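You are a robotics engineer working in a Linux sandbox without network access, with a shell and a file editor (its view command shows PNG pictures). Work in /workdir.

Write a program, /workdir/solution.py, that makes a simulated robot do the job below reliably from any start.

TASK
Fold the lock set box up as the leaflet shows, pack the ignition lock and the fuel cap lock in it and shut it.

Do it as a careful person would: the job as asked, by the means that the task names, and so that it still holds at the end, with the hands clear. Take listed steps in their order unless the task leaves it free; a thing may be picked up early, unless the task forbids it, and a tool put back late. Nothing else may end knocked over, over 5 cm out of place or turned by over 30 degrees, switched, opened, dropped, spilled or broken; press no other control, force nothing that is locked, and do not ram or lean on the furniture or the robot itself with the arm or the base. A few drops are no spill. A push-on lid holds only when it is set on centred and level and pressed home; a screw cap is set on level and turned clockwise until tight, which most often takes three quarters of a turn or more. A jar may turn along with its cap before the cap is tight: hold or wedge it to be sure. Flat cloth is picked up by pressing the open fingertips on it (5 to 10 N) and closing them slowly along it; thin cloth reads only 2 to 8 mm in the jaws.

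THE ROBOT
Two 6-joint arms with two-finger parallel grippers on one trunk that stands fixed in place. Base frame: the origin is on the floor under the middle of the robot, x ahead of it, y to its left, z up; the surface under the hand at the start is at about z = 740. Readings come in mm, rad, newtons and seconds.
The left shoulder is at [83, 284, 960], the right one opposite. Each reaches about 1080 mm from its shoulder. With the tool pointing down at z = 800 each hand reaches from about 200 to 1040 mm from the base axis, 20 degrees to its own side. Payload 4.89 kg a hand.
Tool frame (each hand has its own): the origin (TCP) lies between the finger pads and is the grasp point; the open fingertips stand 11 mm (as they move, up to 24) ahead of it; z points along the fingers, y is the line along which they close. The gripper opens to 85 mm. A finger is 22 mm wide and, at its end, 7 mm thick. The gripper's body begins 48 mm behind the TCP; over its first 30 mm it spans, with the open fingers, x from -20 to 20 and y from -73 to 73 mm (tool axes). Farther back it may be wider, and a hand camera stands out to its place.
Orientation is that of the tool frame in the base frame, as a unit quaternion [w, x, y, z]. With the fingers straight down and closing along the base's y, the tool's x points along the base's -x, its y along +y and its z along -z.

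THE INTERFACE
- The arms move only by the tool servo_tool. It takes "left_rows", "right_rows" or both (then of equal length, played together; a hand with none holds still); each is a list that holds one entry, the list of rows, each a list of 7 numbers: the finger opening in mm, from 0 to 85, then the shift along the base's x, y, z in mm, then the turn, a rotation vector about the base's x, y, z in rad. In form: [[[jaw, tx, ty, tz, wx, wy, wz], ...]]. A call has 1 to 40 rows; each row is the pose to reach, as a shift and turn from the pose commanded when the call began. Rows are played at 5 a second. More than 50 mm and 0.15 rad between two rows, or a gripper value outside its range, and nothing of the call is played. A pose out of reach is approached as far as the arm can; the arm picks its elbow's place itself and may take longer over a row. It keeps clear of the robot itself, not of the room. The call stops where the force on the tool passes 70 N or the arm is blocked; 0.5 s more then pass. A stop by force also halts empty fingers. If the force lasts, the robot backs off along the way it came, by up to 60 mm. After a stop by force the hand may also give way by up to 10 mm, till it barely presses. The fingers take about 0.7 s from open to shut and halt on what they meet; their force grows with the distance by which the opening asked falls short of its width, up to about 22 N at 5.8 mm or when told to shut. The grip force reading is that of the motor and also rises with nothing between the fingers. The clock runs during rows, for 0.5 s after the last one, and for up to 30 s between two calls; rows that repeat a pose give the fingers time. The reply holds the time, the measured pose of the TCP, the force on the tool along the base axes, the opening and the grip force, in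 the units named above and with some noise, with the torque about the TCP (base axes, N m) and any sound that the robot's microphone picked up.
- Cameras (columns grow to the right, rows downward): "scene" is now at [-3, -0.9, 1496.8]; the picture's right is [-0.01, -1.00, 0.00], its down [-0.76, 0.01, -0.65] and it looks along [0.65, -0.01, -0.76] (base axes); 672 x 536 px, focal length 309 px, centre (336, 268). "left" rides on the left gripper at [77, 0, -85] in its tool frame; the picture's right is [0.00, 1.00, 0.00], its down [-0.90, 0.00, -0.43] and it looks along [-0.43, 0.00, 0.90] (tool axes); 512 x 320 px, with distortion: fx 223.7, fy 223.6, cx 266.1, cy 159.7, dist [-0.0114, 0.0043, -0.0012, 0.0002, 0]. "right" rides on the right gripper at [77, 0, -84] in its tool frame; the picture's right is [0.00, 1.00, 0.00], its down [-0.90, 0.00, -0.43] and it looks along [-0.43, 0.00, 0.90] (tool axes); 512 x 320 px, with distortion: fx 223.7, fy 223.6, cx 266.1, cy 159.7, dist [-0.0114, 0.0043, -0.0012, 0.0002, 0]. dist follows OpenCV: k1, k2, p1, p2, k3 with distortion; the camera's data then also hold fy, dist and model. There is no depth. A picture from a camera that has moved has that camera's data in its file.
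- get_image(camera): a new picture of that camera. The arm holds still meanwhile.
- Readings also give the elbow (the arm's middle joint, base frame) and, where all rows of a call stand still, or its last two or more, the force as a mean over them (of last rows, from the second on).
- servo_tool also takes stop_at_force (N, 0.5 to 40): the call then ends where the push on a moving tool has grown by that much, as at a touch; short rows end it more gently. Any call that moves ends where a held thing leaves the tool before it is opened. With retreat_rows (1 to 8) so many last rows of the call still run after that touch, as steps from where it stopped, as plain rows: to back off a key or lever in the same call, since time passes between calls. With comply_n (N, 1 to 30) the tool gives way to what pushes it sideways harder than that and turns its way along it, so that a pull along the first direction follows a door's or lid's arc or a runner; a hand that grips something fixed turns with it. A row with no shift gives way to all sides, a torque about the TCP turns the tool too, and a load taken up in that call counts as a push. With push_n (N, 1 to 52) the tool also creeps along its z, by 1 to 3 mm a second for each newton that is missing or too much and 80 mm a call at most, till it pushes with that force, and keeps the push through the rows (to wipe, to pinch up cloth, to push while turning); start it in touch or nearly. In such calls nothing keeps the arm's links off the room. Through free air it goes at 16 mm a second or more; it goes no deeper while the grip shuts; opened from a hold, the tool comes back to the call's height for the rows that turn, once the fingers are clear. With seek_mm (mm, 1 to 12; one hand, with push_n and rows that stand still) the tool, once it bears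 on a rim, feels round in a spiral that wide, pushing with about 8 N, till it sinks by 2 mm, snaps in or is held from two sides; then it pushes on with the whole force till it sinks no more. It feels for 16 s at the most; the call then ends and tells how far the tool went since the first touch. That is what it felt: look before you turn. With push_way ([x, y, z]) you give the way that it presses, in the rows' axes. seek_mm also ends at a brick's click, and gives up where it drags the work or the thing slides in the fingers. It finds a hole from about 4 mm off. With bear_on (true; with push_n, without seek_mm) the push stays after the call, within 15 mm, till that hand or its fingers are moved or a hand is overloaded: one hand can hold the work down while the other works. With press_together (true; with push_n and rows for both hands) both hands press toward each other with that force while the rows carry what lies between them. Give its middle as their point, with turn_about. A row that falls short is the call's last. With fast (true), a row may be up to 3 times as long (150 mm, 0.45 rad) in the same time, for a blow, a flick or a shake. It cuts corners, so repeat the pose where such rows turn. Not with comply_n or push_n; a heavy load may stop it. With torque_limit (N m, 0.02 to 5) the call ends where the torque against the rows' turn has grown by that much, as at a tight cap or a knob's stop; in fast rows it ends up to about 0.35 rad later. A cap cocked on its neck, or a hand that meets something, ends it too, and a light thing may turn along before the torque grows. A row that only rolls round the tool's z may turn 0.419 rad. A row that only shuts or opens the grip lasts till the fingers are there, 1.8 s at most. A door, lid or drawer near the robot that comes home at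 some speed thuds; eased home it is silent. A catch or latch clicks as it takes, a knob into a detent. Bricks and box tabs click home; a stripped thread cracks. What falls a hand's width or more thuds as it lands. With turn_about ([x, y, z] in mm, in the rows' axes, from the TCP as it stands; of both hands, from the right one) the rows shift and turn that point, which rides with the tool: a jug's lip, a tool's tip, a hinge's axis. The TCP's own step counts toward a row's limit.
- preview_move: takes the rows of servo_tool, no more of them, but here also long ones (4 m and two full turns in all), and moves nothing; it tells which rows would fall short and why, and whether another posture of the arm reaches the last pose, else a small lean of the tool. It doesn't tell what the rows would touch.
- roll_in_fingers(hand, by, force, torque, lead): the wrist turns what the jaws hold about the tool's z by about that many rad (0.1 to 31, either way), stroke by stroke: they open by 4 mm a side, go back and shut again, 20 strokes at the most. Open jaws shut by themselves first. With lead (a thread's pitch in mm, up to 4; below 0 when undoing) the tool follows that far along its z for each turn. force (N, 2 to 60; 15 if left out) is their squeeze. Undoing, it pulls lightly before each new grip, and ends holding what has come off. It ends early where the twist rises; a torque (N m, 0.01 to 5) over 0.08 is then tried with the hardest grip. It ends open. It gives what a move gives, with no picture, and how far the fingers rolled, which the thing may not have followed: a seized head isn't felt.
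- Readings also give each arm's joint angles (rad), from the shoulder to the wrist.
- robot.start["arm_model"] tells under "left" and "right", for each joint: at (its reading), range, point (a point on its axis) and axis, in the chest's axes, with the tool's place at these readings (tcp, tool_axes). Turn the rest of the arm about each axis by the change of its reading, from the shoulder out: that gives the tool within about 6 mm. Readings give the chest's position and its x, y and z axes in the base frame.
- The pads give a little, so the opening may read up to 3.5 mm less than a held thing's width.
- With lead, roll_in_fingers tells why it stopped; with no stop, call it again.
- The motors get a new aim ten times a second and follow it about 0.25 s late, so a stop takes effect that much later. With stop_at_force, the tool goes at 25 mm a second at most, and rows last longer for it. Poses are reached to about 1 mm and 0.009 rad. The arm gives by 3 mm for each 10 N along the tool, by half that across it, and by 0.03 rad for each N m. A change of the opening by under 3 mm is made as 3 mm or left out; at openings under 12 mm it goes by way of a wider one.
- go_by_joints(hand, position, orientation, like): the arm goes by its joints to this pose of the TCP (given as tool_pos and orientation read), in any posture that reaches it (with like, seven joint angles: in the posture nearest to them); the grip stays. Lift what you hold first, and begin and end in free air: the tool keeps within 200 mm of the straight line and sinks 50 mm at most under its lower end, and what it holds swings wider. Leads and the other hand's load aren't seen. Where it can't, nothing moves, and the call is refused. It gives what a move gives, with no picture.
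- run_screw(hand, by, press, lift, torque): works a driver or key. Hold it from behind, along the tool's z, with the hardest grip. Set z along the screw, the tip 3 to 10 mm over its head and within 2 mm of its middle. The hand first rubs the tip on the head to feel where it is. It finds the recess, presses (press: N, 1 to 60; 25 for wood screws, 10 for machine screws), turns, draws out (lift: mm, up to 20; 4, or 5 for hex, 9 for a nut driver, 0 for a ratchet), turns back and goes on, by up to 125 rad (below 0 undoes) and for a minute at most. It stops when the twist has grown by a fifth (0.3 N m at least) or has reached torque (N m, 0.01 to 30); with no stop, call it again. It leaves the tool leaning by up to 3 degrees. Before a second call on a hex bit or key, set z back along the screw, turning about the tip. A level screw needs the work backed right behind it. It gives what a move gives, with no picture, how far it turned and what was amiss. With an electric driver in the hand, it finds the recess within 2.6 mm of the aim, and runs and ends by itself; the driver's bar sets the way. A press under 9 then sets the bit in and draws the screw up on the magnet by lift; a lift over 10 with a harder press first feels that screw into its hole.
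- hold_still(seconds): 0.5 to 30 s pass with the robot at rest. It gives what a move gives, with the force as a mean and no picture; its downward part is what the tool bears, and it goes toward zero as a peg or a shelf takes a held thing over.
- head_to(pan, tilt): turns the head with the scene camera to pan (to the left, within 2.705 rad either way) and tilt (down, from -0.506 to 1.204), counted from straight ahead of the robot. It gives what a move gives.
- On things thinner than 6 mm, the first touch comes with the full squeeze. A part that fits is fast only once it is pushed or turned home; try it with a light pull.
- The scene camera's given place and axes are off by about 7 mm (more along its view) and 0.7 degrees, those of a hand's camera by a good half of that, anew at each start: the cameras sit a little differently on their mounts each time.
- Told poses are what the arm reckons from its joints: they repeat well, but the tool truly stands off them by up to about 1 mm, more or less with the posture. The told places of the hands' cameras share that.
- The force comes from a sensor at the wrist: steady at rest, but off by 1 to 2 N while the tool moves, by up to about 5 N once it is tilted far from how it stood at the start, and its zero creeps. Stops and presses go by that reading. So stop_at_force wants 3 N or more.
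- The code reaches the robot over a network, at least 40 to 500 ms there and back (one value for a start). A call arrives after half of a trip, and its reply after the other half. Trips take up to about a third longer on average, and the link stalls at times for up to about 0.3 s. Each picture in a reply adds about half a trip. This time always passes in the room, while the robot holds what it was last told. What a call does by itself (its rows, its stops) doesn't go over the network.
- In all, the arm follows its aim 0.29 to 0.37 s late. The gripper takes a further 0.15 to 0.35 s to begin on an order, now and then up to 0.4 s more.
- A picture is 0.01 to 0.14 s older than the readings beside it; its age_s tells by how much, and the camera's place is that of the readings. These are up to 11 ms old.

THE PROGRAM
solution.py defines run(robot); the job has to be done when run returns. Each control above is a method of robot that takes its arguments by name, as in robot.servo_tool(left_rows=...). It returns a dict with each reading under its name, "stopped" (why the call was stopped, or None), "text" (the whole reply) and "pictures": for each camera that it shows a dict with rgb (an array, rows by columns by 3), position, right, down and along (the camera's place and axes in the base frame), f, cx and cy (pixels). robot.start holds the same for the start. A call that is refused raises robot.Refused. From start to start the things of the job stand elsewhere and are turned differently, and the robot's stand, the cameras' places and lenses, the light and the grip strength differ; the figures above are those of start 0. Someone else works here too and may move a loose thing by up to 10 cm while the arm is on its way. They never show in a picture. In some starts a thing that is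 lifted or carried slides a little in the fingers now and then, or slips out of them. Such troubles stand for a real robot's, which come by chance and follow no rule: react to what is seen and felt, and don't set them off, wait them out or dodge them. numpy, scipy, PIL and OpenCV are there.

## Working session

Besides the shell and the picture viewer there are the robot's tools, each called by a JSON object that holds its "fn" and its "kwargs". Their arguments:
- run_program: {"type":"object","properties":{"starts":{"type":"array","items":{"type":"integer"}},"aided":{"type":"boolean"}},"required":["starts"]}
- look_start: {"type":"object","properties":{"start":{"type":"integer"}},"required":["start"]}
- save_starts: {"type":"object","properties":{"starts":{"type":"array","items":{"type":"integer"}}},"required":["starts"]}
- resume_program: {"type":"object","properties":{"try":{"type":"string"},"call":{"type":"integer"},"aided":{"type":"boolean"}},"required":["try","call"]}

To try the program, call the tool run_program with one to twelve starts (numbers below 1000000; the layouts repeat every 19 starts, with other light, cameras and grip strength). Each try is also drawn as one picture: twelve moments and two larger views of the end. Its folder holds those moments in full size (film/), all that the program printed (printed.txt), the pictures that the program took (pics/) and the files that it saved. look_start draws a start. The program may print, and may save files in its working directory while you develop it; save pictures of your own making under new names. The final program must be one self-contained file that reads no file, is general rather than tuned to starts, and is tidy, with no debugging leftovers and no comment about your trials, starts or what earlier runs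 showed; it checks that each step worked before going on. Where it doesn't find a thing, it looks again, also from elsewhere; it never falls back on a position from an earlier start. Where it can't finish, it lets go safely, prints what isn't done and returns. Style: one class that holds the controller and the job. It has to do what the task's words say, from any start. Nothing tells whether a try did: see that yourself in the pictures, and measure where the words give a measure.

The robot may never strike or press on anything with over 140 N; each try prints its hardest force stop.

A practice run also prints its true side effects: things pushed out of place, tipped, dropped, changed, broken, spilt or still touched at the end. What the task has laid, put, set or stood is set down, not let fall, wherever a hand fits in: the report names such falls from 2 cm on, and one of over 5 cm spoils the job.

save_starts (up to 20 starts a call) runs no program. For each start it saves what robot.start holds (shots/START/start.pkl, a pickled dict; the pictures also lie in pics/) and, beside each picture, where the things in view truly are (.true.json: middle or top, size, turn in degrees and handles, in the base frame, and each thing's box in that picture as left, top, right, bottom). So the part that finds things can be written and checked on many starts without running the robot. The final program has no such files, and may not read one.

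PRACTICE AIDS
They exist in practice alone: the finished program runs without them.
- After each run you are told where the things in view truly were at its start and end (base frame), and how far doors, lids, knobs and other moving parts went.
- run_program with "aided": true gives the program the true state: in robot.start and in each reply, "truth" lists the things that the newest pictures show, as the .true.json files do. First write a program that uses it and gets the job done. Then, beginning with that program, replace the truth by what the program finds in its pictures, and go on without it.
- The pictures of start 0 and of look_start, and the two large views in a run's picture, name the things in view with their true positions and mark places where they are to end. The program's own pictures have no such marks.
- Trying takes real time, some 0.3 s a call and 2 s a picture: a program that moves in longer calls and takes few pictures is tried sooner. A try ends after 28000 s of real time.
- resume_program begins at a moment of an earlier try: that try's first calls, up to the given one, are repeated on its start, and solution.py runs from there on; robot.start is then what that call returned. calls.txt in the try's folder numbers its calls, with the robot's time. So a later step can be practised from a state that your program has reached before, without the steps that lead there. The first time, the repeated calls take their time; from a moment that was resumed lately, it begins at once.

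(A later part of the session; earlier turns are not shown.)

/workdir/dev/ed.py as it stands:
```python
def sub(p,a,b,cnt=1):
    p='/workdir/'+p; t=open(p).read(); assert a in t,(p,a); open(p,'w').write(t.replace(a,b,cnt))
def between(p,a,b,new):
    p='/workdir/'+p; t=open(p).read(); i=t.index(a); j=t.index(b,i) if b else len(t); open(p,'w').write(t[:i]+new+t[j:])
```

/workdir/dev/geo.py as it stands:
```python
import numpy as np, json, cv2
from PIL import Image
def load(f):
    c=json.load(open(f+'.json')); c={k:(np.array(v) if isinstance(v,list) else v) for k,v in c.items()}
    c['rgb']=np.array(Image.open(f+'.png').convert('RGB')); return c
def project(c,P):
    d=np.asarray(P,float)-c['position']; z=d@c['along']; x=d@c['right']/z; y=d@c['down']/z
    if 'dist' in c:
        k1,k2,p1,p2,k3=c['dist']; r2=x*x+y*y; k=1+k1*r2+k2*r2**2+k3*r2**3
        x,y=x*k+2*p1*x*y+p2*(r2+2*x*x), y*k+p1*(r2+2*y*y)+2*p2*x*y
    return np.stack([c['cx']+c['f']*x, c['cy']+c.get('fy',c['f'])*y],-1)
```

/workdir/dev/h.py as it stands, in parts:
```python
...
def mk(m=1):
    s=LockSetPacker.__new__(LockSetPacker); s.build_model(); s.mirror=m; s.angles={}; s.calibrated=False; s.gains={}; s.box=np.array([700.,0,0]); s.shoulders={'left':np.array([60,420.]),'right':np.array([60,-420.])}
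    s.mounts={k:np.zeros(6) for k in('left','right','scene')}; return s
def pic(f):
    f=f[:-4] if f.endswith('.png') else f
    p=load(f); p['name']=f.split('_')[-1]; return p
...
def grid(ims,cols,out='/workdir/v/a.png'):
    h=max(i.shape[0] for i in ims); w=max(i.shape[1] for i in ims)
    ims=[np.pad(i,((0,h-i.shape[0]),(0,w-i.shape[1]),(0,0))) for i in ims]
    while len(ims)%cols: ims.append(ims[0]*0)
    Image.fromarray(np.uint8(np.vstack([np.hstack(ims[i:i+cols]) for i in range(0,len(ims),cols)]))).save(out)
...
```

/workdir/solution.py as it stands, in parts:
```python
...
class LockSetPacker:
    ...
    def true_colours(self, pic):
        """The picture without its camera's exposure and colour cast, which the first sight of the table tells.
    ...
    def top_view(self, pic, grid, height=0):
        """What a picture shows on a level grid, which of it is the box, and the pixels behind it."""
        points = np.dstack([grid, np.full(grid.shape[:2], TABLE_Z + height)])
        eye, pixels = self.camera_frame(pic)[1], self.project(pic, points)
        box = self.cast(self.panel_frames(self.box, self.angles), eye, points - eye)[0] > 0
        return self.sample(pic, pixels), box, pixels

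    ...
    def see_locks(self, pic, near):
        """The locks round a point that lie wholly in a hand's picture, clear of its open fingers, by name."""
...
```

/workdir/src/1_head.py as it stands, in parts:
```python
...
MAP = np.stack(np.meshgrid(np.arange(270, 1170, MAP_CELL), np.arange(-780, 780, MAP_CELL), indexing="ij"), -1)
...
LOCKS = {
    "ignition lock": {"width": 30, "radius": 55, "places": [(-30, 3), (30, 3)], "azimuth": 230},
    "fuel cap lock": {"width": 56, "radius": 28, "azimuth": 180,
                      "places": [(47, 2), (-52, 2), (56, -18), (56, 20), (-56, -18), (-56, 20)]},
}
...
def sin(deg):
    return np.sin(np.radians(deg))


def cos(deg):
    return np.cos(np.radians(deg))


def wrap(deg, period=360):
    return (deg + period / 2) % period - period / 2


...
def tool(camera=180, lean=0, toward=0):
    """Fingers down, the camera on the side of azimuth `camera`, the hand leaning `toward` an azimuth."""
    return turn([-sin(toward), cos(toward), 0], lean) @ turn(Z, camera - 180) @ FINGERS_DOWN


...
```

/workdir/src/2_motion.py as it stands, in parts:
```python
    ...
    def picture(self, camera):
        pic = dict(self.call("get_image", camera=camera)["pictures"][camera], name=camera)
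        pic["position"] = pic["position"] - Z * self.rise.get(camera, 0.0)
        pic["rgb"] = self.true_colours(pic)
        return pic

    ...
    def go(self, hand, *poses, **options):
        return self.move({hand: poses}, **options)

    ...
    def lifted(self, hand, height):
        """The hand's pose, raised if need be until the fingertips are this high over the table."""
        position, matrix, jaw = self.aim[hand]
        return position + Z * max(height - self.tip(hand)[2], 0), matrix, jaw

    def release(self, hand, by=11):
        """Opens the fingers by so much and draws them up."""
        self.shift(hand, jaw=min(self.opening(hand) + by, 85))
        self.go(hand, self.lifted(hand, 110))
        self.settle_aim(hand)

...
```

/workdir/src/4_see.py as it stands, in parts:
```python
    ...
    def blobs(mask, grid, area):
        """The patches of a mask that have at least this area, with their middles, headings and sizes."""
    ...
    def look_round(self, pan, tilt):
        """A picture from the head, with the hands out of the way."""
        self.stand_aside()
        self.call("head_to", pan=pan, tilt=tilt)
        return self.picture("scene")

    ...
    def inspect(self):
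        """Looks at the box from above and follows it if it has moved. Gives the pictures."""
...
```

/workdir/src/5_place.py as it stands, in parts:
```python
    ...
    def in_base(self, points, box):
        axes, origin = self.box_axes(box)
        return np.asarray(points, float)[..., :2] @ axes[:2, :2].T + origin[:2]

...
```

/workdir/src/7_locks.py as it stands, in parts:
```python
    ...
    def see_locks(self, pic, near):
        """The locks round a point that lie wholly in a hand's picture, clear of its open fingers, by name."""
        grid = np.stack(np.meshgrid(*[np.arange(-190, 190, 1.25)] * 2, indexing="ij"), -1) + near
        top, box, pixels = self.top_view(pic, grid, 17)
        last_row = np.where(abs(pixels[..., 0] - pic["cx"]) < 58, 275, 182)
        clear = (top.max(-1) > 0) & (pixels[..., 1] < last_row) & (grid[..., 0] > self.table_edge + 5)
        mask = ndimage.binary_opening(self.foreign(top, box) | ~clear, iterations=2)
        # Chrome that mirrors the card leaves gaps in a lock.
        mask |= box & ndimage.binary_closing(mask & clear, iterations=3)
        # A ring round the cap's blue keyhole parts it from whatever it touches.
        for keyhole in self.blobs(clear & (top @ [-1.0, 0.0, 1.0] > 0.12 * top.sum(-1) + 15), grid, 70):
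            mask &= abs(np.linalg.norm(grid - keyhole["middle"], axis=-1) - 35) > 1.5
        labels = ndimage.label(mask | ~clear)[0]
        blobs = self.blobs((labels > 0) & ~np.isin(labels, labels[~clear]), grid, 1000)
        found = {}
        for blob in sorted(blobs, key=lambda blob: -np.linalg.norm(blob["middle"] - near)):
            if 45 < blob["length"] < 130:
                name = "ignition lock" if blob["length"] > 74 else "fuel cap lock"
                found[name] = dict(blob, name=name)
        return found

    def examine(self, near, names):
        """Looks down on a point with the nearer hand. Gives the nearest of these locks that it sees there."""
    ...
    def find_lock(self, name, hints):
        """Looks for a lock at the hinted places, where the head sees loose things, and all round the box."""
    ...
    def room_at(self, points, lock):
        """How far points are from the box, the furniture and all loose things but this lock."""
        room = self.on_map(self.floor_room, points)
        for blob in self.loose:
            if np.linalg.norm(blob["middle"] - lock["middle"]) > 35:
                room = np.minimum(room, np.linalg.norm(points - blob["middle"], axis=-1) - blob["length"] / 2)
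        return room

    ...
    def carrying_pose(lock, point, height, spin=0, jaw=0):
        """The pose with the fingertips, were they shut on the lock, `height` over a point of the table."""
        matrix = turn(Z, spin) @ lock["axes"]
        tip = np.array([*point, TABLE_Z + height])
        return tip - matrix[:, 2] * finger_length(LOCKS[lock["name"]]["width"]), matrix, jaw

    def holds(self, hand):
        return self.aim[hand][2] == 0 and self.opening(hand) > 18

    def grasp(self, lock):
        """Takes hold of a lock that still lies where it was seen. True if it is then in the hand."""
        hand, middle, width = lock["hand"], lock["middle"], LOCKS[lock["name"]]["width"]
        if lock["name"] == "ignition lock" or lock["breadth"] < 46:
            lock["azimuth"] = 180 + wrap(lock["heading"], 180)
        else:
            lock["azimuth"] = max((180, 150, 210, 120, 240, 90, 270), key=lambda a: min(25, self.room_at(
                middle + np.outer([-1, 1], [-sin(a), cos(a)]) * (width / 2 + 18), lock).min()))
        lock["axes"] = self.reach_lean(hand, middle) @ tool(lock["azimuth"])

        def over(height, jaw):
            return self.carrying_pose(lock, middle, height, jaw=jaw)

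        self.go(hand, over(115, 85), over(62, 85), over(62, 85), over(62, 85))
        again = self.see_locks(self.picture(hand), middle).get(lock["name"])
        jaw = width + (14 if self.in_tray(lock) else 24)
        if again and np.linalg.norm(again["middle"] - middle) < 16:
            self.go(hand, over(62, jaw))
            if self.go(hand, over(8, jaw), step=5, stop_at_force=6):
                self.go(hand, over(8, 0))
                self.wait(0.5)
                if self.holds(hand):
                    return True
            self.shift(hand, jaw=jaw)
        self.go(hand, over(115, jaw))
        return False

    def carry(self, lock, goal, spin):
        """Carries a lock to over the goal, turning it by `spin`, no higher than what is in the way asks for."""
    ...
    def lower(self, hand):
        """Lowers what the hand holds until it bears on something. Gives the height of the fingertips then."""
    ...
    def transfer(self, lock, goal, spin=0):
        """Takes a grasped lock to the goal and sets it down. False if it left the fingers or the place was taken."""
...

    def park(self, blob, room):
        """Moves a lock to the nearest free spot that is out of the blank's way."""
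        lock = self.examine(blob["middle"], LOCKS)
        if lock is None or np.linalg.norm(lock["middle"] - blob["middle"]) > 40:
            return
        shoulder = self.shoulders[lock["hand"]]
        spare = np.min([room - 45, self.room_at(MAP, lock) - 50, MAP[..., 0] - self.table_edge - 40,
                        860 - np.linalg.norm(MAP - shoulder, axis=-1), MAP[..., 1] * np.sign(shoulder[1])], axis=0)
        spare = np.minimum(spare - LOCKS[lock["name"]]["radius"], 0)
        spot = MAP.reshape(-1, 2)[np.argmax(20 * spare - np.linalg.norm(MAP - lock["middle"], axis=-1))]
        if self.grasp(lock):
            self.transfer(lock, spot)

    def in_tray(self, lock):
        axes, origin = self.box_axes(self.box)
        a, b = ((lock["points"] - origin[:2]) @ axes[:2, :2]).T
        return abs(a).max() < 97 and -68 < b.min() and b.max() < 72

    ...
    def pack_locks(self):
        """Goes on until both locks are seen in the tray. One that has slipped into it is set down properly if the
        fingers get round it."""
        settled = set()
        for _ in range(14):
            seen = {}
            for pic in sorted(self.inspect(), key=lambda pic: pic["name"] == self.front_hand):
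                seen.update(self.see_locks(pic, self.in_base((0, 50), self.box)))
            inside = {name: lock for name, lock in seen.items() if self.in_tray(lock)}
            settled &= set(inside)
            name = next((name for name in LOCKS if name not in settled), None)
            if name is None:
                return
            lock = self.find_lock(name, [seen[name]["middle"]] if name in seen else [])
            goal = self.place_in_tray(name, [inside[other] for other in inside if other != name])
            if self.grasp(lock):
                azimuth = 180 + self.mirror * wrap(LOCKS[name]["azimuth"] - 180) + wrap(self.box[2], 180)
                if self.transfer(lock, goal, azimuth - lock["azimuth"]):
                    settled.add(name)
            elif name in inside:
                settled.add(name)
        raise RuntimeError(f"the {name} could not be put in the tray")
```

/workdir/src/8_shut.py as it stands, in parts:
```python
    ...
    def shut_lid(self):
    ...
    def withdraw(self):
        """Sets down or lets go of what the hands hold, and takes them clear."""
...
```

View /workdir/v/a.png

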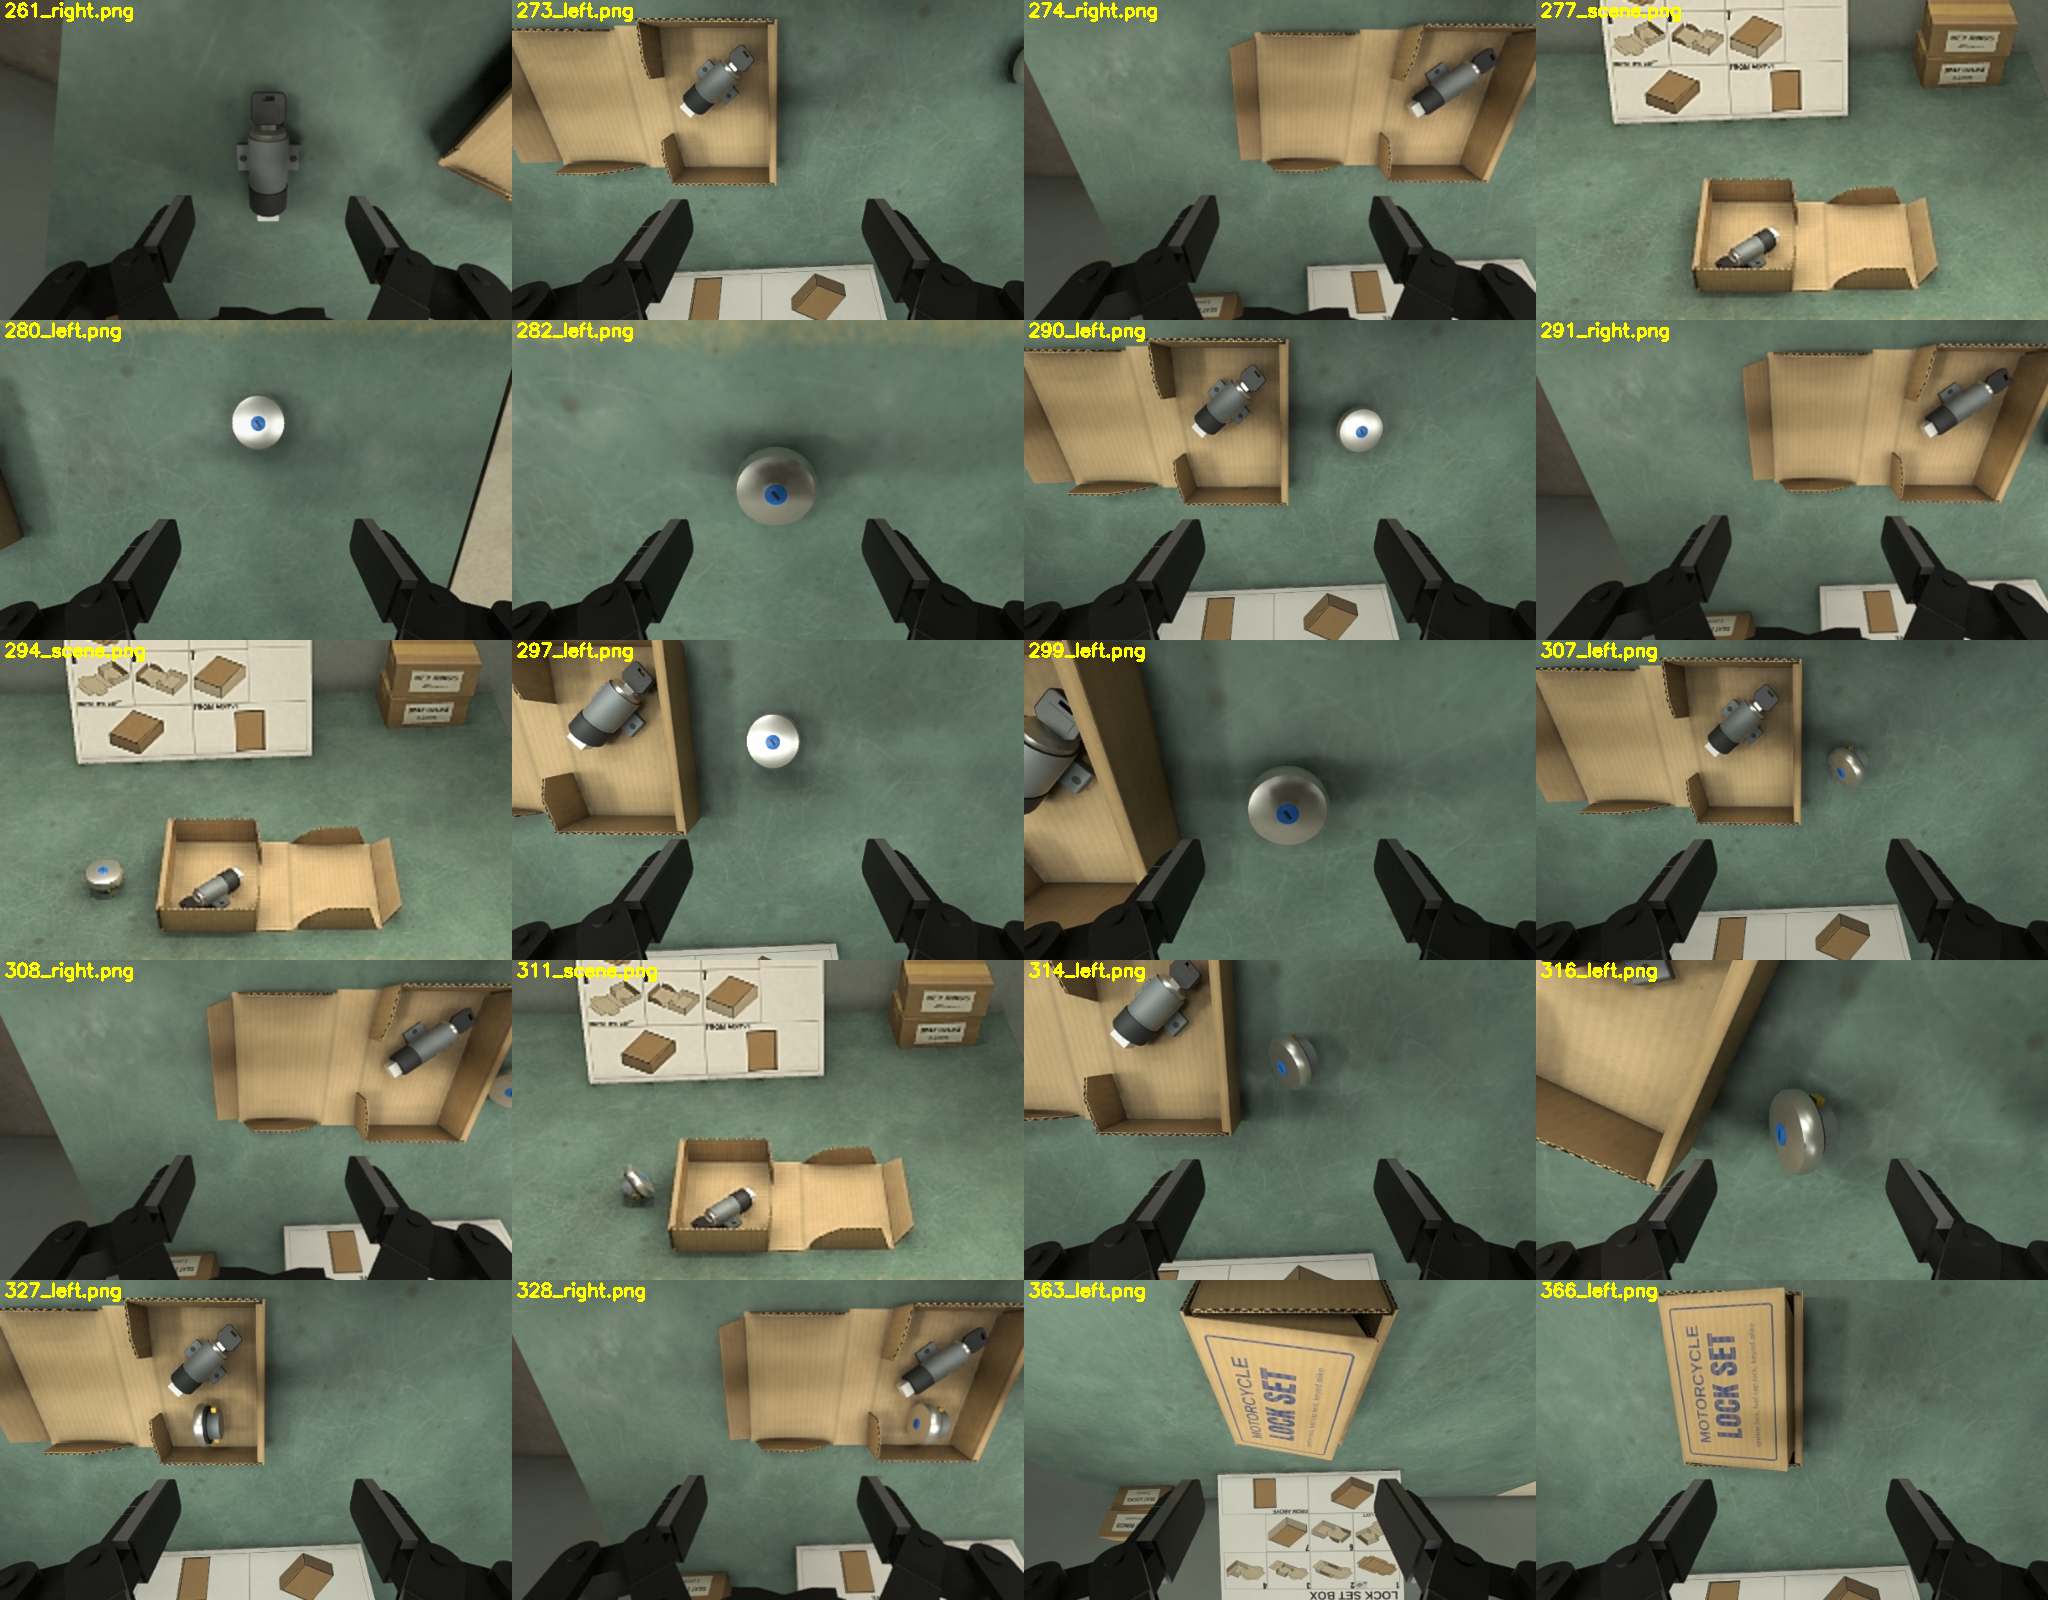

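View /workdir/runs/061_start643427/film.png

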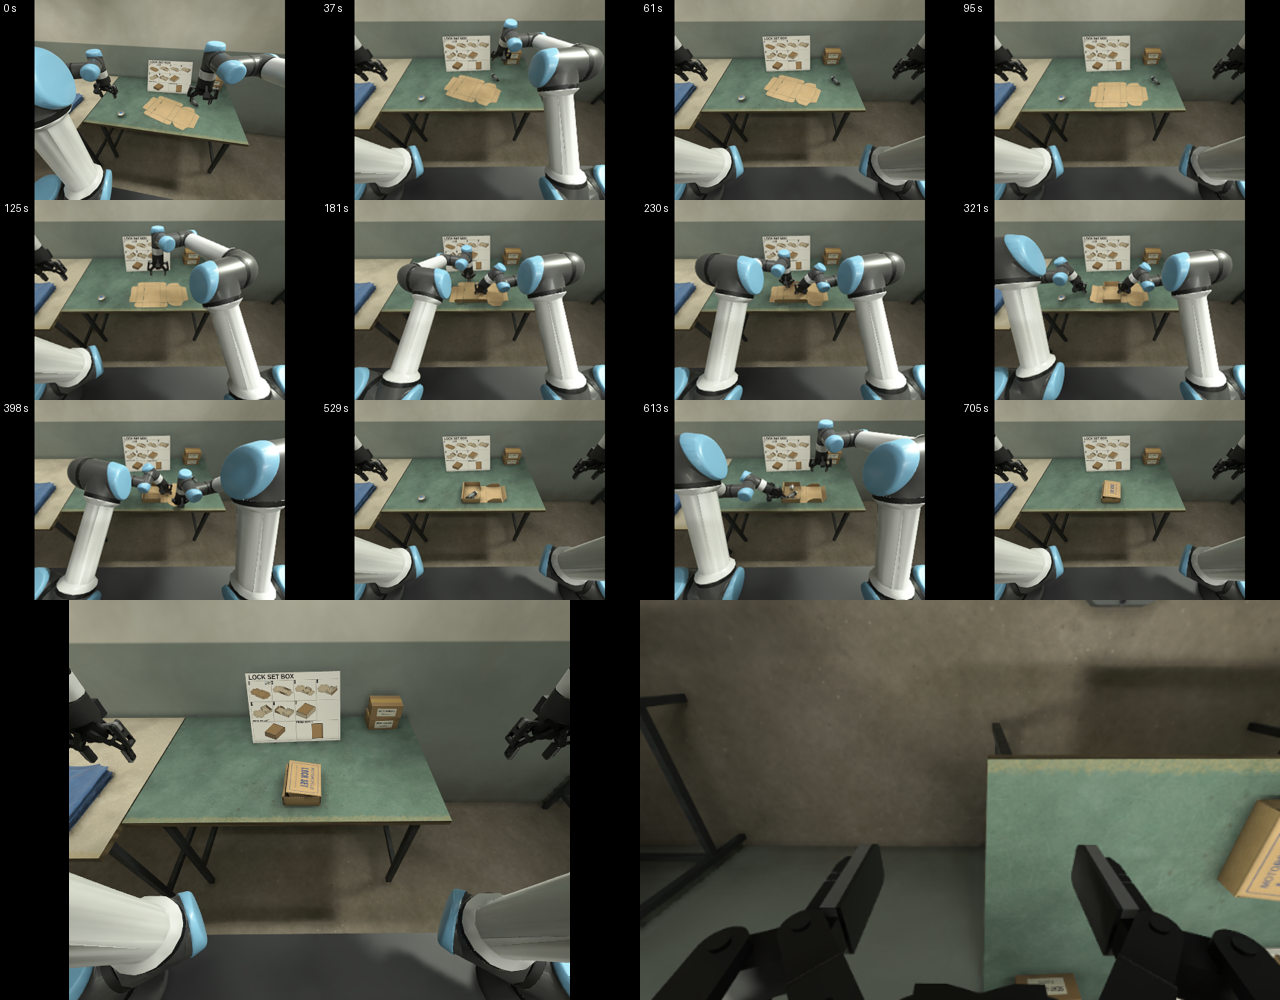

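```bash
cd /workdir && ls -t dev | head -40 | tr '\n' ' '; echo; diff <(cat src/[0-9]*.py dev/devlog.py) runs/055_start822308/solution.py | tail -40; diff <(cat src/[0-9]*.py dev/devlog.py) runs/048_start5/solution.py | tail -30; cat > /tmp/a.py <<'E'
exec(open('/workdir/dev/h.py').read())
d='/workdir/runs/061_start643427/pics/'
s=mk(-1); s.table_edge=540
for f in sorted(f for f in glob.glob(d+'*.png') if '/000_' not in f)[:3]: s.true_colours(pic(f))
s.box=np.array([712,68,180.]); s.angles={**dict.fromkeys(("front","rim","inner","side+","side-","front ear+","front ear-"),90),'back ear+':80,'back ear-':80,'wing+':95,'wing-':95,'flap':45}
ims=[]
for n,c in (('297_left',(715,230)),('307_left',(735,200)),('314_left',(735,200)),('316_left',(735,200)),('327_left',(760,68)),('328_right',(760,68))):
    p=pic(d+n); p['rgb']=s.true_colours(p); c=np.array(c,float)
    g=np.stack(np.meshgrid(*[np.arange(-60,60,.4)]*2,indexing='ij'),-1)+c
    top,box,px=s.top_view(p,g,17); v=np.clip(top,0,255).copy()
    L=s.see_locks(p,c); print(n,{k:(x['middle'],round(x['length']),round(x['breadth']),round(x['heading'])) for k,x in L.items()})
    for q in L['fuel cap lock']['points']:
        i=np.int32((q-c+60)/.4)
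        if i.min()>=0 and i.max()<300: v[i[0],i[1]]=[255,0,0]
    ims.append(v[::-1,::-1])
grid(ims,6)
E
python3 /tmp/a.py
```

```text
final_v6.py t12.py t11.py final_v5.py t10.py t9.py h.py exp.py final_v4.py final_v3.py final_v2.py mont.py final_v1.py devlog.py state.py 8_shut_onefinger.py exp_plain.py exp_miss.py t8.py res.py st.py t7.py t6.py t5.py ed.py t4.py t3.py t2.py t1.py truth.json truth.py ortho_all.py ops.py base.py geo.py 
<         # Bright card burns out in red and then in green. Its blue tells how bright it is, and that it is not white.
<         burnt = (raw > 250) & (raw[..., :1] > 250) & (raw[..., 2:] < 250) & (rgb[..., 2:] < 190)
<         return np.float32(np.where(burnt, np.maximum(rgb, rgb[..., 2:] * CARD_TINT), rgb))
< 
606c585
<         self.calibrated = agreement > 0.6
---
>         self.calibrated = agreement > 0.7
753c732
<         if agreement > 0.3 and np.linalg.norm((pose - self.box) * [1, 1, 4]) < 15:
---
>         if agreement > 0.3 and np.linalg.norm((pose - self.box) * [1, 1, 4]) < 9:
1003,1005c982
<         mask = ndimage.binary_opening(self.foreign(top, box) | ~clear, iterations=2)
<         # Chrome that mirrors the card leaves gaps in a lock.
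<         mask |= box & ndimage.binary_closing(mask & clear, iterations=3)
---
>         mask = self.foreign(top, box) | ~clear
1009c986
<         labels = ndimage.label(mask | ~clear)[0]
---
>         labels = ndimage.label(ndimage.binary_opening(mask, iterations=2) | ~clear)[0]
1078c1055
<         if again and np.linalg.norm(again["middle"] - middle) < 16:
---
>         if again and np.linalg.norm(again["middle"] - middle) < 10:
1386a1364,1376
> 
> def run(robot):
>     s=Dev(robot)
>     log(robot.start['text'][:900])
>     s.picture('scene'); s.box=s.true_box(); s.choose_way_round()
>     for h in HANDS: s.aim[h]=s.aim[h][:2]+(85 if s.opening(h)>40 else 0,)
>     s.wait(0.5)
>     def astride(angle, gap=0):
>         return s.at((0, 70 + gap, 41), tool(180, 0.943 * (187.3 - angle), 90), 85, edge=(0, 42.5, 0))
>     for a in range(169,184):
>         s.go(s.lid_hand, astride(a)); s.picture('scene')
>         log(a, s.tip(s.lid_hand,(0,-42.5,0)), {k[13:]:v['now'] for k,v in s.truth.items() if 'now' in v and ('lid' in k or 'back' in k)})
>         if s.force(s.lid_hand)[2]>40: break
1303a1273
>         troubles = (RuntimeError, self.robot.Refused)
1307c1277
<             except Exception as trouble:
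---
>             except troubles as trouble:
1314c1284
<         except Exception as trouble:
---
>         except troubles as trouble:
1377c1347
<         log('   #',name,short(r), a[1] if name in('measure_angle','flute_angle') else short(s.loose) if name=='map_table' else short(s.rise) if name=='feel_table' else short(s.mounts) if name=='calibrate' else '',s.table_edge if name=='map_table' else ''); return r
---
>         log('   #',name,short(r), a[1] if name in('measure_angle','flute_angle') else s.dbg if name=='lid_is_down' else short(s.loose) if name=='map_table' else short(s.rise) if name=='feel_table' else short(s.mounts) if name=='calibrate' else '',s.table_edge if name=='map_table' else ''); return r
1386a1357,1371
> STATE=dict(mounts={'scene': [-1.364856356093375, -0.9476798459726257, -0.7877349149957658, 0.07023828483121118, -0.17238561147839634, -0.17227563659514217], 'left': [-4.750874293165307, 3.4764700813867546, 2.634877708148736, -0.3153609065856398, 0.34564020701029424, -0.15614838402297262], 'right': [2.8204409353257653, -6.101343129876003, 5.309265138844352, 0.040819522399537136, -0.5639982321577004, -0.048875563978289016]},rise={'left': 0.16374406010322673, 'right': -0.23635208501673333},box=[713.2155578751431, -66.70560586262319, 0.2943919783322317],angles={'side-': 90, 'side+': 90, 'front ear+': 90, 'front ear-': 90, 'back ear+': 83, 'back ear-': 83, 'front': 90, 'rim': 90, 'inner': 90, 'wing-': 95, 'wing+': 96, 'flap': 51},edge=546.0,mirror=1)
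> 
> 
> def resumed(robot,angles=None):
>     s=Dev(robot); s.rise=STATE['rise']; s.aim={h:s.measured(h) for h in HANDS}
>     s.mounts={k:np.array(v) for k,v in STATE['mounts'].items()}; s.box=np.array(STATE['box']); s.angles={**STATE['angles'],**(angles or {})}; s.table_edge=STATE['edge']
>     for h in HANDS:
>         if s.aim[h][2]<4: s.aim[h]=s.aim[h][:2]+(0,)
>     s.picture('scene'); s.choose_way_round(); s.calibrated=True
>     return s
> def run(robot):
>     s=resumed(robot)
>     try: s.shut_lid()
>     except Exception: log(traceback.format_exc())
>     s.withdraw(); s.picture('scene')
297_left {'ignition lock': (array([672.4,  70.4]), 84, 51, -42), 'fuel cap lock': (array([711.1 , 226.93]), 59, 57, 77)}
307_left {'ignition lock': (array([679.08,  61.61]), 110, 49, -51), 'fuel cap lock': (array([734.95, 201.92]), 57, 40, 46)}
314_left {'fuel cap lock': (array([731.17, 197.93]), 54, 40, 31)}
316_left {'fuel cap lock': (array([739.86, 201.05]), 62, 38, 38)}
327_left {'ignition lock': (array([679.22,  61.56]), 111, 49, -51), 'fuel cap lock': (array([765.9 ,  55.62]), 51, 38, -19)}
328_right {'ignition lock': (array([673.26,  66.37]), 104, 47, -52), 'fuel cap lock': (array([761.94,  94.03]), 48, 29, 10)}
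```

View /workdir/v/a.png

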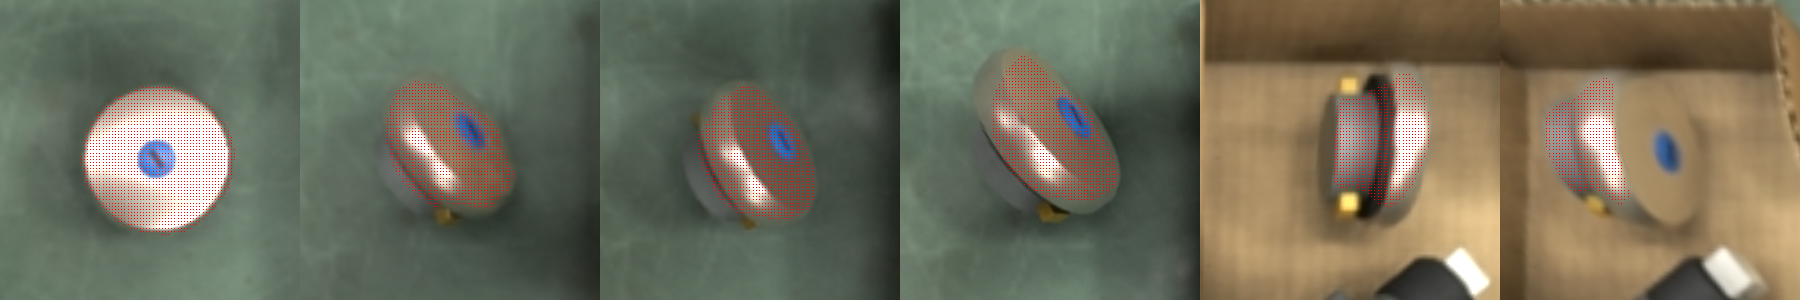

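```bash
cd /workdir && python3 - <<'E'
exec(open('dev/ed.py').read())
f='src/7_locks.py'
sub(f,'''        for keyhole in self.blobs(clear & (top @ [-1.0, 0.0, 1.0] > 0.12 * top.sum(-1) + 15), grid, 70):
''','''        keyholes = self.blobs(clear & (top @ [-1.0, 0.0, 1.0] > 0.12 * top.sum(-1) + 15), grid, 25)
        for keyhole in keyholes:
''')
sub(f,'''                found[name] = dict(blob, name=name)
        return found
''','''                found[name] = dict(blob, name=name, facing=self.facing(blob, keyholes) if "cap" in name else None)
        return found

    @staticmethod
    def facing(cap, keyholes):
        """The azimuth toward which the top of a cap on its side is turned. None if the cap lies flat."""
        if cap["breadth"] > 47:
            return None
        across = cap["heading"] + 90
        side = sum((keyhole["middle"] - cap["middle"]) @ [cos(across), sin(across)] for keyhole in keyholes
                   if np.linalg.norm(keyhole["middle"] - cap["middle"]) < 35)
        return (across + 180 * (side < 0)) % 360
''')
sub(f,'''        if lock["name"] == "ignition lock" or lock["breadth"] < 46:
            lock["azimuth"] = 180 + wrap(lock["heading"], 180)
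''','''        if lock["name"] == "ignition lock":
            lock["azimuth"] = 180 + wrap(lock["heading"], 180)
        elif lock["facing"] is not None:
            lock["azimuth"] = np.clip(lock["facing"], 10, 350)
''')
between(f,'    def park(','    def in_tray','''    def free_spot(self, lock, room):
        """The spot nearest to a lock where there is room for it and for the hand."""
        shoulder = self.shoulders[lock["hand"]]
        spare = np.min([room - 45, self.room_at(MAP, lock) - 50, MAP[..., 0] - self.table_edge - 40,
                        860 - np.linalg.norm(MAP - shoulder, axis=-1), MAP[..., 1] * np.sign(shoulder[1])], axis=0)
        spare = np.minimum(spare - LOCKS[lock["name"]]["radius"], 0)
        return MAP.reshape(-1, 2)[np.argmax(20 * spare - np.linalg.norm(MAP - lock["middle"], axis=-1))]

    def park(self, blob, room):
        """Moves a lock out of the blank's way."""
        lock = self.examine(blob["middle"], LOCKS)
        if lock and np.linalg.norm(lock["middle"] - blob["middle"]) < 40 and self.grasp(lock):
            self.transfer(lock, self.free_spot(lock, room))

    def right_cap(self, lock):
        """Tilts a cap that was gripped lying on its side back onto its base, for on edge it would prop the lid up."""
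        hand, spot = lock["hand"], self.free_spot(lock, self.floor_room - 25)
        outward = 90 if hand == "left" else 270
        if self.carry(lock, spot, 360 - outward - lock["azimuth"]):
            lock["axes"] = tool(360 - outward, 55, outward)
            self.go(hand, self.carrying_pose(lock, spot, 40), holding=True)
        if self.holds(hand):
            self.lower(hand)
        self.release(hand, 20)

''')
sub(f,'''            if self.grasp(lock):
                azimuth = 180 + self.mirror * wrap(LOCKS[name]["azimuth"] - 180) + wrap(self.box[2], 180)
                if self.transfer(lock, goal, azimuth - lock["azimuth"]):
                    settled.add(name)
            elif name in inside:
                settled.add(name)
''','''            azimuth = 180 + self.mirror * wrap(LOCKS[name]["azimuth"] - 180) + wrap(self.box[2], 180)
            if not self.grasp(lock):
                if name in inside and lock["facing"] is None:
                    settled.add(name)
            elif lock["facing"] is not None:
                self.right_cap(lock)
            elif self.transfer(lock, goal, azimuth - lock["azimuth"]):
                settled.add(name)
''')
E
cat > dev/exp_tip.py <<'E'

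def lockinfo(s,name):
    t=s.truth.get(name); return t and (np.round(t['centre']).astype(int).tolist(),'tilt',t['tilt'],'top',t['foot_top_z'][1]-740)
def knock(s,name,rng,mode):
    """takes a lock and lets it fall askew"""
    for _ in range(4):
        s.look_round(0,0.85) ; s.inspect()
        lock=s.find_lock(name,[np.array(s.truth[name]['centre'][:2])] if name in s.truth else [])
        if s.grasp(lock): break
    else: return False
    hand=lock['hand']; side=1 if hand=='left' else -1; front=hand==s.front_hand
    if mode=='tray': ab=(rng.uniform(15,45),rng.uniform(-25,25)); h=85
    else: ab=(rng.uniform(-60,120),rng.uniform(-290,-140) if front else rng.uniform(350,400)); h=50
    goal=s.in_base(ab,s.box); az=rng.uniform(60,300)
    if not s.carry(lock,goal,az-lock['azimuth']): s.go(hand,s.lifted(hand,110)); return True
    s.go(hand,s.lifted(hand,100),holding=True)
    if 'cap' in name:
        az=rng.uniform(20,110) if az<180 else rng.uniform(250,340)
        lock['axes']=tool(az); s.go(hand,s.carrying_pose(lock,goal,100),holding=True)
        lock['axes']=tool(az,rng.uniform(55,68),az+180)
    else: lock['axes']=tool(az,rng.uniform(45,55),az+90*(1 if az<180 else -1)); h=max(h,70)
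    s.go(hand,s.carrying_pose(lock,goal,100),holding=True); s.go(hand,s.carrying_pose(lock,goal,h),holding=True,stop_at_force=8)
    s.release(hand,25); s.go(hand,(s.lifted(hand,130)[0],tool(az),85)); return True
def run(robot):
    s=Dev(robot); rng=np.random.default_rng(int(abs(robot.start['left_tool_pos'][0])*10+robot.start['pictures']['scene']['rgb'].sum()%1000))
    out=open('trials.txt','w')
    def note(*a): print(*a,file=out); out.flush(); log('#####',*a)
    try:
        for f in(s.lay_out_blank,s.fold_sides,s.fold_ears,s.fold_front,s.fold_lid_flaps,s.pack_locks): f()
        for k,(name,mode) in enumerate(PLAN):
            try:
                ok=knock(s,name,rng,mode); s.look_round(0,0.85); s.inspect() if mode=='tray' else 0; before=lockinfo(s,name); n=s.n
                try: s.pack_locks(); res='ok'
                except RuntimeError as e: res=str(e)
                note(k,name[:3],mode,ok,'call',n,'+',s.n-n,before,'->',res,[lockinfo(s,x) for x in LOCKS])
            except RuntimeError as e: note(k,'ERR',e); s.withdraw()
        s.shut_lid(); note('shut')
    except Exception: note(traceback.format_exc()[-400:])
    s.withdraw(); s.picture('scene')
C,I="fuel cap lock","ignition lock"
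PLAN=[(C,'table'),(C,'table'),(C,'tray'),(C,'table'),(C,'table'),(C,'tray'),(I,'table'),(I,'table')]
E
./mk dev/exp_tip.py; python3 -c "
import pickle,glob
s=pickle.load(open(sorted(glob.glob('shots/*/start.pkl'))[0],'rb')); print(s['arm_model']['left']['range'])"
```

```text
1454 solution.py
[[-2.96706, 2.96706], [-1.65806, 1.95477], [0.0, 0.0], [0.03491, 2.86234], [-1.15192, 4.76475], [-2.96706, 2.96706], [-3.05433, 3.05433]]
```

{"fn": "run_program", "kwargs": {"starts": [643427,414048,177160], "aided": true}}

```text
start 643427: the program crashed; ended at 764 s after 374 calls; force stops 2, the hardest at 262 N; side effects: set box roll is still touched; picture: runs/062_start643427/film.png
truly, at the start (base frame, mm): lock set box middle [788.0, 115.0, 741.0], turned 159.0 degrees; ignition lock middle [897.0, -140.0, 757.0], turned 26.0 degrees; lock set box inside top [787.0, 114.0, 743.0], turned 159.0 degrees; fuel cap lock middle [658.0, 448.0, 756.0], turned 36.0 degrees; lock set box right lid wing middle [623.0, -18.0, 741.0], turned to 0.0 degrees (shut 90.0, open 0.0); lock set box right front ear middle [715.0, 246.0, 741.0], turned to -0.0 degrees (shut 90.0, open 0.0); lock set box lid flap middle [691.0, -131.0, 741.0], turned to 0.0 degrees (shut 90.0, open 0.0); lock set box lid middle [722.0, -54.0, 741.0], turned to -0.0 degrees (shut 90.0, open 0.0); lock set box right back ear middle [646.0, 71.0, 741.0], turned to 0.0 degrees (shut 90.0, open 0.0); lock set box back wall middle [754.0, 28.0, 741.0], turned to -0.0 degrees (shut 90.0, open 0.0); lock set box right side middle [680.0, 157.0, 741.0], turned to 0.0 degrees (shut 90.0, open 0.0); lock set box inner wall middle [842.0, 253.0, 741.0], turned to 0.0 degrees (shut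 90.0, open 0.0); lock set box wall top middle [832.0, 228.0, 741.0], turned to -0.0 degrees (shut 90.0, open 0.0); lock set box left lid wing middle [818.0, -95.0, 741.0], turned to 0.0 degrees (shut 90.0, open 0.0); lock set box front wall middle [822.0, 202.0, 741.0], turned to -0.0 degrees (shut 90.0, open 0.0)
truly, at the end (base frame, mm): lock set box middle [789.0, 84.0, 741.0], turned 178.0 degrees; ignition lock middle [754.0, 90.0, 760.0], turned -81.0 degrees; lock set box inside top [789.0, 82.0, 743.0], turned 178.0 degrees; fuel cap lock middle [927.0, 331.0, 764.0], turned -67.0 degrees; lock set box front wall middle [790.0, 153.0, 766.0], turned to 89.8 degrees (shut 90.0, open 0.0); lock set box wall top middle [790.0, 150.0, 789.0], turned to 95.0 degrees (shut 90.0, open 0.0); lock set box inner wall middle [790.0, 147.0, 765.0], turned to 85.6 degrees (shut 90.0, open 0.0); lock set box left side middle [880.0, 82.0, 766.0], turned to 89.9 degrees (shut 90.0, open 0.0); leaflet middle [1115.0, 113.0, 873.0], turned -87.0 degrees; lock set box left back ear middle [852.0, 14.0, 766.0], turned to 83.5 degrees (shut 90.0, open 0.0); lock set box right side middle [697.0, 87.0, 766.0], turned to 90.7 degrees (shut 90.0, open 0.0); lock set box back wall middle [786.0, -9.0, 742.0], turned to 0.0 degrees (shut 90.0, open 0.0); lock set box right back ear middle [723.0, 18.0, 765.0], turned to 84.5 degrees (shut 90.0, open 0.0)
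truly, parts that move: lock set box right lid wing turns from 90 (shut) to 0 (open) degrees: 0 at the start, 0 to 162 on the way, 96.7 at the end; lock set box right front ear turns from 90 (shut) to 0 (open) degrees: -0 at the start, -16.8 to 144.9 on the way, 89.6 at the end; lock set box lid flap turns from 90 (shut) to 0 (open) degrees: 0 at the start, 0 to 102.5 on the way, 50.6 at the end; lock set box lid turns from 90 (shut) to 0 (open) degrees: -0 at the start, -0.1 to 0.1 on the way, -0 at the end; lock set box right back ear turns from 90 (shut) to 0 (open) degrees: 0 at the start, -16.8 to 147.1 on the way, 84.5 at the end; lock set box back wall turns from 90 (shut) to 0 (open) degrees: -0 at the start, -2 to 0.4 on the way, 0 at the end; lock set box right side turns from 90 (shut) to 0 (open) degrees: 0 at the start, 0 to 142.1 on the way, 90.7 at the end; lock set box inner wall turns from 90 (shut) to 0 (open) degrees: 0 at the start, -0.3 to 122.3 on the way, 85.6 at the end
Traceback (most recent call last):
  File "solution.py", line 1452, in run
    s.withdraw(); s.picture('scene')
    ~~~~~~~~~~^^
  File "solution.py", line 1321, in withdraw
    self.stand_aside()
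    ~~~~~~~~~~~~~~~~^^
  File "solution.py", line 265, in stand_aside
    self.move({hand: [self.lifted(hand, 150), self.aside(hand)] for hand in hands or HANDS}, step=48)
    ~~~~~~~~~^^^^^^^^^^^^^^^^^^^^^^^^^^^^^^^^^^^^^^^^^^^^^^^^^^^^^^^^^^^^^^^^^^^^^^^^^^^^^^^^^^^^^^^^
  File "solution.py", line 229, in move
    raise RuntimeError("a move was stopped: " + stopped)
RuntimeError: a move was stopped: stopped in row 2 (left hand): the arm was blocked (forearm on something outside); the commanded pose is now the measured one

start 414048: the program ran to its end; ended at 2798 s after 1462 calls; force stops 0; side effects: set fuel was dropped, not set down; fuel cap lock was let fall 6 cm into its place; picture: runs/062_start414048/film.png
truly, at the start (base frame, mm): lock set box middle [642.0, 36.0, 741.0], turned -38.0 degrees; ignition lock middle [626.0, -381.0, 757.0], turned 118.0 degrees; lock set box inside top [643.0, 37.0, 743.0], turned -38.0 degrees; fuel cap lock middle [712.0, 395.0, 756.0], turned 177.0 degrees; lock set box inner wall middle [550.0, -80.0, 741.0], turned to 0.0 degrees (shut 90.0, open 0.0); lock set box wall top middle [567.0, -59.0, 741.0], turned to -0.0 degrees (shut 90.0, open 0.0); lock set box front wall middle [584.0, -37.0, 741.0], turned to -0.0 degrees (shut 90.0, open 0.0); lock set box right front ear middle [674.0, -110.0, 741.0], turned to -0.0 degrees (shut 90.0, open 0.0); lock set box left lid wing middle [674.0, 245.0, 741.0], turned to 0.0 degrees (shut 90.0, open 0.0); lock set box left back ear middle [609.0, 180.0, 741.0], turned to 0.0 degrees (shut 90.0, open 0.0); lock set box left front ear middle [493.0, 33.0, 741.0], turned to -0.0 degrees (shut 90.0, open 0.0); lock set box lid middle [755.0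, 178.0, 741.0], turned to -0.0 degrees (shut 90.0, open 0.0); lock set box lid flap middle [807.0, 243.0, 741.0], turned to 0.0 degrees (shut 90.0, open 0.0); lock set box right side middle [733.0, -36.0, 741.0], turned to 0.0 degrees (shut 90.0, open 0.0); lock set box back wall middle [700.0, 109.0, 741.0], turned to -0.0 degrees (shut 90.0, open 0.0); lock set box left side middle [551.0, 108.0, 741.0], turned to 0.0 degrees (shut 90.0, open 0.0)
truly, at the end (base frame, mm): lock set box middle [613.0, -71.0, 741.0], turned -1.0 degrees; ignition lock middle [584.0, -64.0, 759.0], turned -132.0 degrees; lock set box inside top [613.0, -69.0, 743.0], turned -1.0 degrees; fuel cap lock middle [661.0, -70.0, 759.0], turned -59.0 degrees
truly, parts that move: lock set box inner wall turns from 90 (shut) to 0 (open) degrees: 0 at the start, -0.1 to 123.1 on the way, 89.6 at the end; lock set box wall top turns from 90 (shut) to 0 (open) degrees: -0 at the start, -0 to 91.4 on the way, 89.5 at the end; lock set box front wall turns from 90 (shut) to 0 (open) degrees: -0 at the start, -0 to 90.6 on the way, 89.4 at the end; lock set box right front ear turns from 90 (shut) to 0 (open) degrees: -0 at the start, -14.6 to 145.9 on the way, 89.6 at the end; lock set box left lid wing turns from 90 (shut) to 0 (open) degrees: 0 at the start, 0 to 159.3 on the way, 94.7 at the end; lock set box left back ear turns from 90 (shut) to 0 (open) degrees: 0 at the start, -14.2 to 144.8 on the way, 89.4 at the end; lock set box left front ear turns from 90 (shut) to 0 (open) degrees: -0 at the start, -14.2 to 142.5 on the way, 89.6 at the end; lock set box lid turns from 90 (shut) to 0 (open) degrees: -0 at the start, -0.1 to 91.7 on the way, 91.6 at the end

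start 177160: the program ran to its end; ended at 2014 s after 1039 calls; force stops 0; side effects: set fuel was dropped, not set down; fuel cap lock was let fall 6 cm into its place; picture: runs/062_start177160/film.png
truly, at the start (base frame, mm): lock set box middle [634.0, 33.0, 741.0], turned -155.0 degrees; ignition lock middle [613.0, -323.0, 757.0], turned -116.0 degrees; lock set box inside top [634.0, 31.0, 743.0], turned -155.0 degrees; fuel cap lock middle [769.0, 421.0, 756.0], turned -151.0 degrees; lock set box right lid wing middle [617.0, -179.0, 741.0], turned to 0.0 degrees (shut 90.0, open 0.0); lock set box right back ear middle [568.0, -100.0, 741.0], turned to 0.0 degrees (shut 90.0, open 0.0); lock set box right side middle [529.0, -17.0, 741.0], turned to 0.0 degrees (shut 90.0, open 0.0); lock set box lid middle [711.0, -132.0, 741.0], turned to -0.0 degrees (shut 90.0, open 0.0); lock set box back wall middle [673.0, -52.0, 741.0], turned to -0.0 degrees (shut 90.0, open 0.0); lock set box lid flap middle [746.0, -207.0, 741.0], turned to 0.0 degrees (shut 90.0, open 0.0); lock set box left front ear middle [698.0, 168.0, 741.0], turned to -0.0 degrees (shut 90.0, open 0.0); lock set box inner wall middle [571.0, 166.0, 741.0], turned to 0.0 degrees (shut 90.0, open 0.0); lock set box right front ear middle [489.0, 69.0, 741.0], turned to -0.0 degrees (shut 90.0, open 0.0); lock set box wall top middle [582.0, 142.0, 741.0], turned to -0.0 degrees (shut 90.0, open 0.0); lock set box front wall middle [594.0, 117.0, 741.0], turned to -0.0 degrees (shut 90.0, open 0.0); lock set box left lid wing middle [807.0, -90.0, 741.0], turned to 0.0 degrees (shut 90.0, open 0.0)
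truly, at the end (base frame, mm): 
truly, parts that move: lock set box right lid wing turns from 90 (shut) to 0 (open) degrees: 0 at the start, 0 to 158.5 on the way, 93.7 at the end; lock set box right back ear turns from 90 (shut) to 0 (open) degrees: 0 at the start, -17.4 to 144.7 on the way, 89.4 at the end; lock set box right side turns from 90 (shut) to 0 (open) degrees: 0 at the start, 0 to 142.3 on the way, 89.4 at the end; lock set box lid turns from 90 (shut) to 0 (open) degrees: -0 at the start, -0.2 to 92.3 on the way, 91.7 at the end; lock set box back wall turns from 90 (shut) to 0 (open) degrees: -0 at the start, -1 to 90.5 on the way, 87.3 at the end; lock set box lid flap turns from 90 (shut) to 0 (open) degrees: 0 at the start, 0 to 108.3 on the way, 87.8 at the end; lock set box left front ear turns from 90 (shut) to 0 (open) degrees: -0 at the start, -17.7 to 145.5 on the way, 89.6 at the end; lock set box inner wall turns from 90 (shut) to 0 (open) degrees: 0 at the start, -0.2 to 122.5 on the way, 93.2 at the end
```

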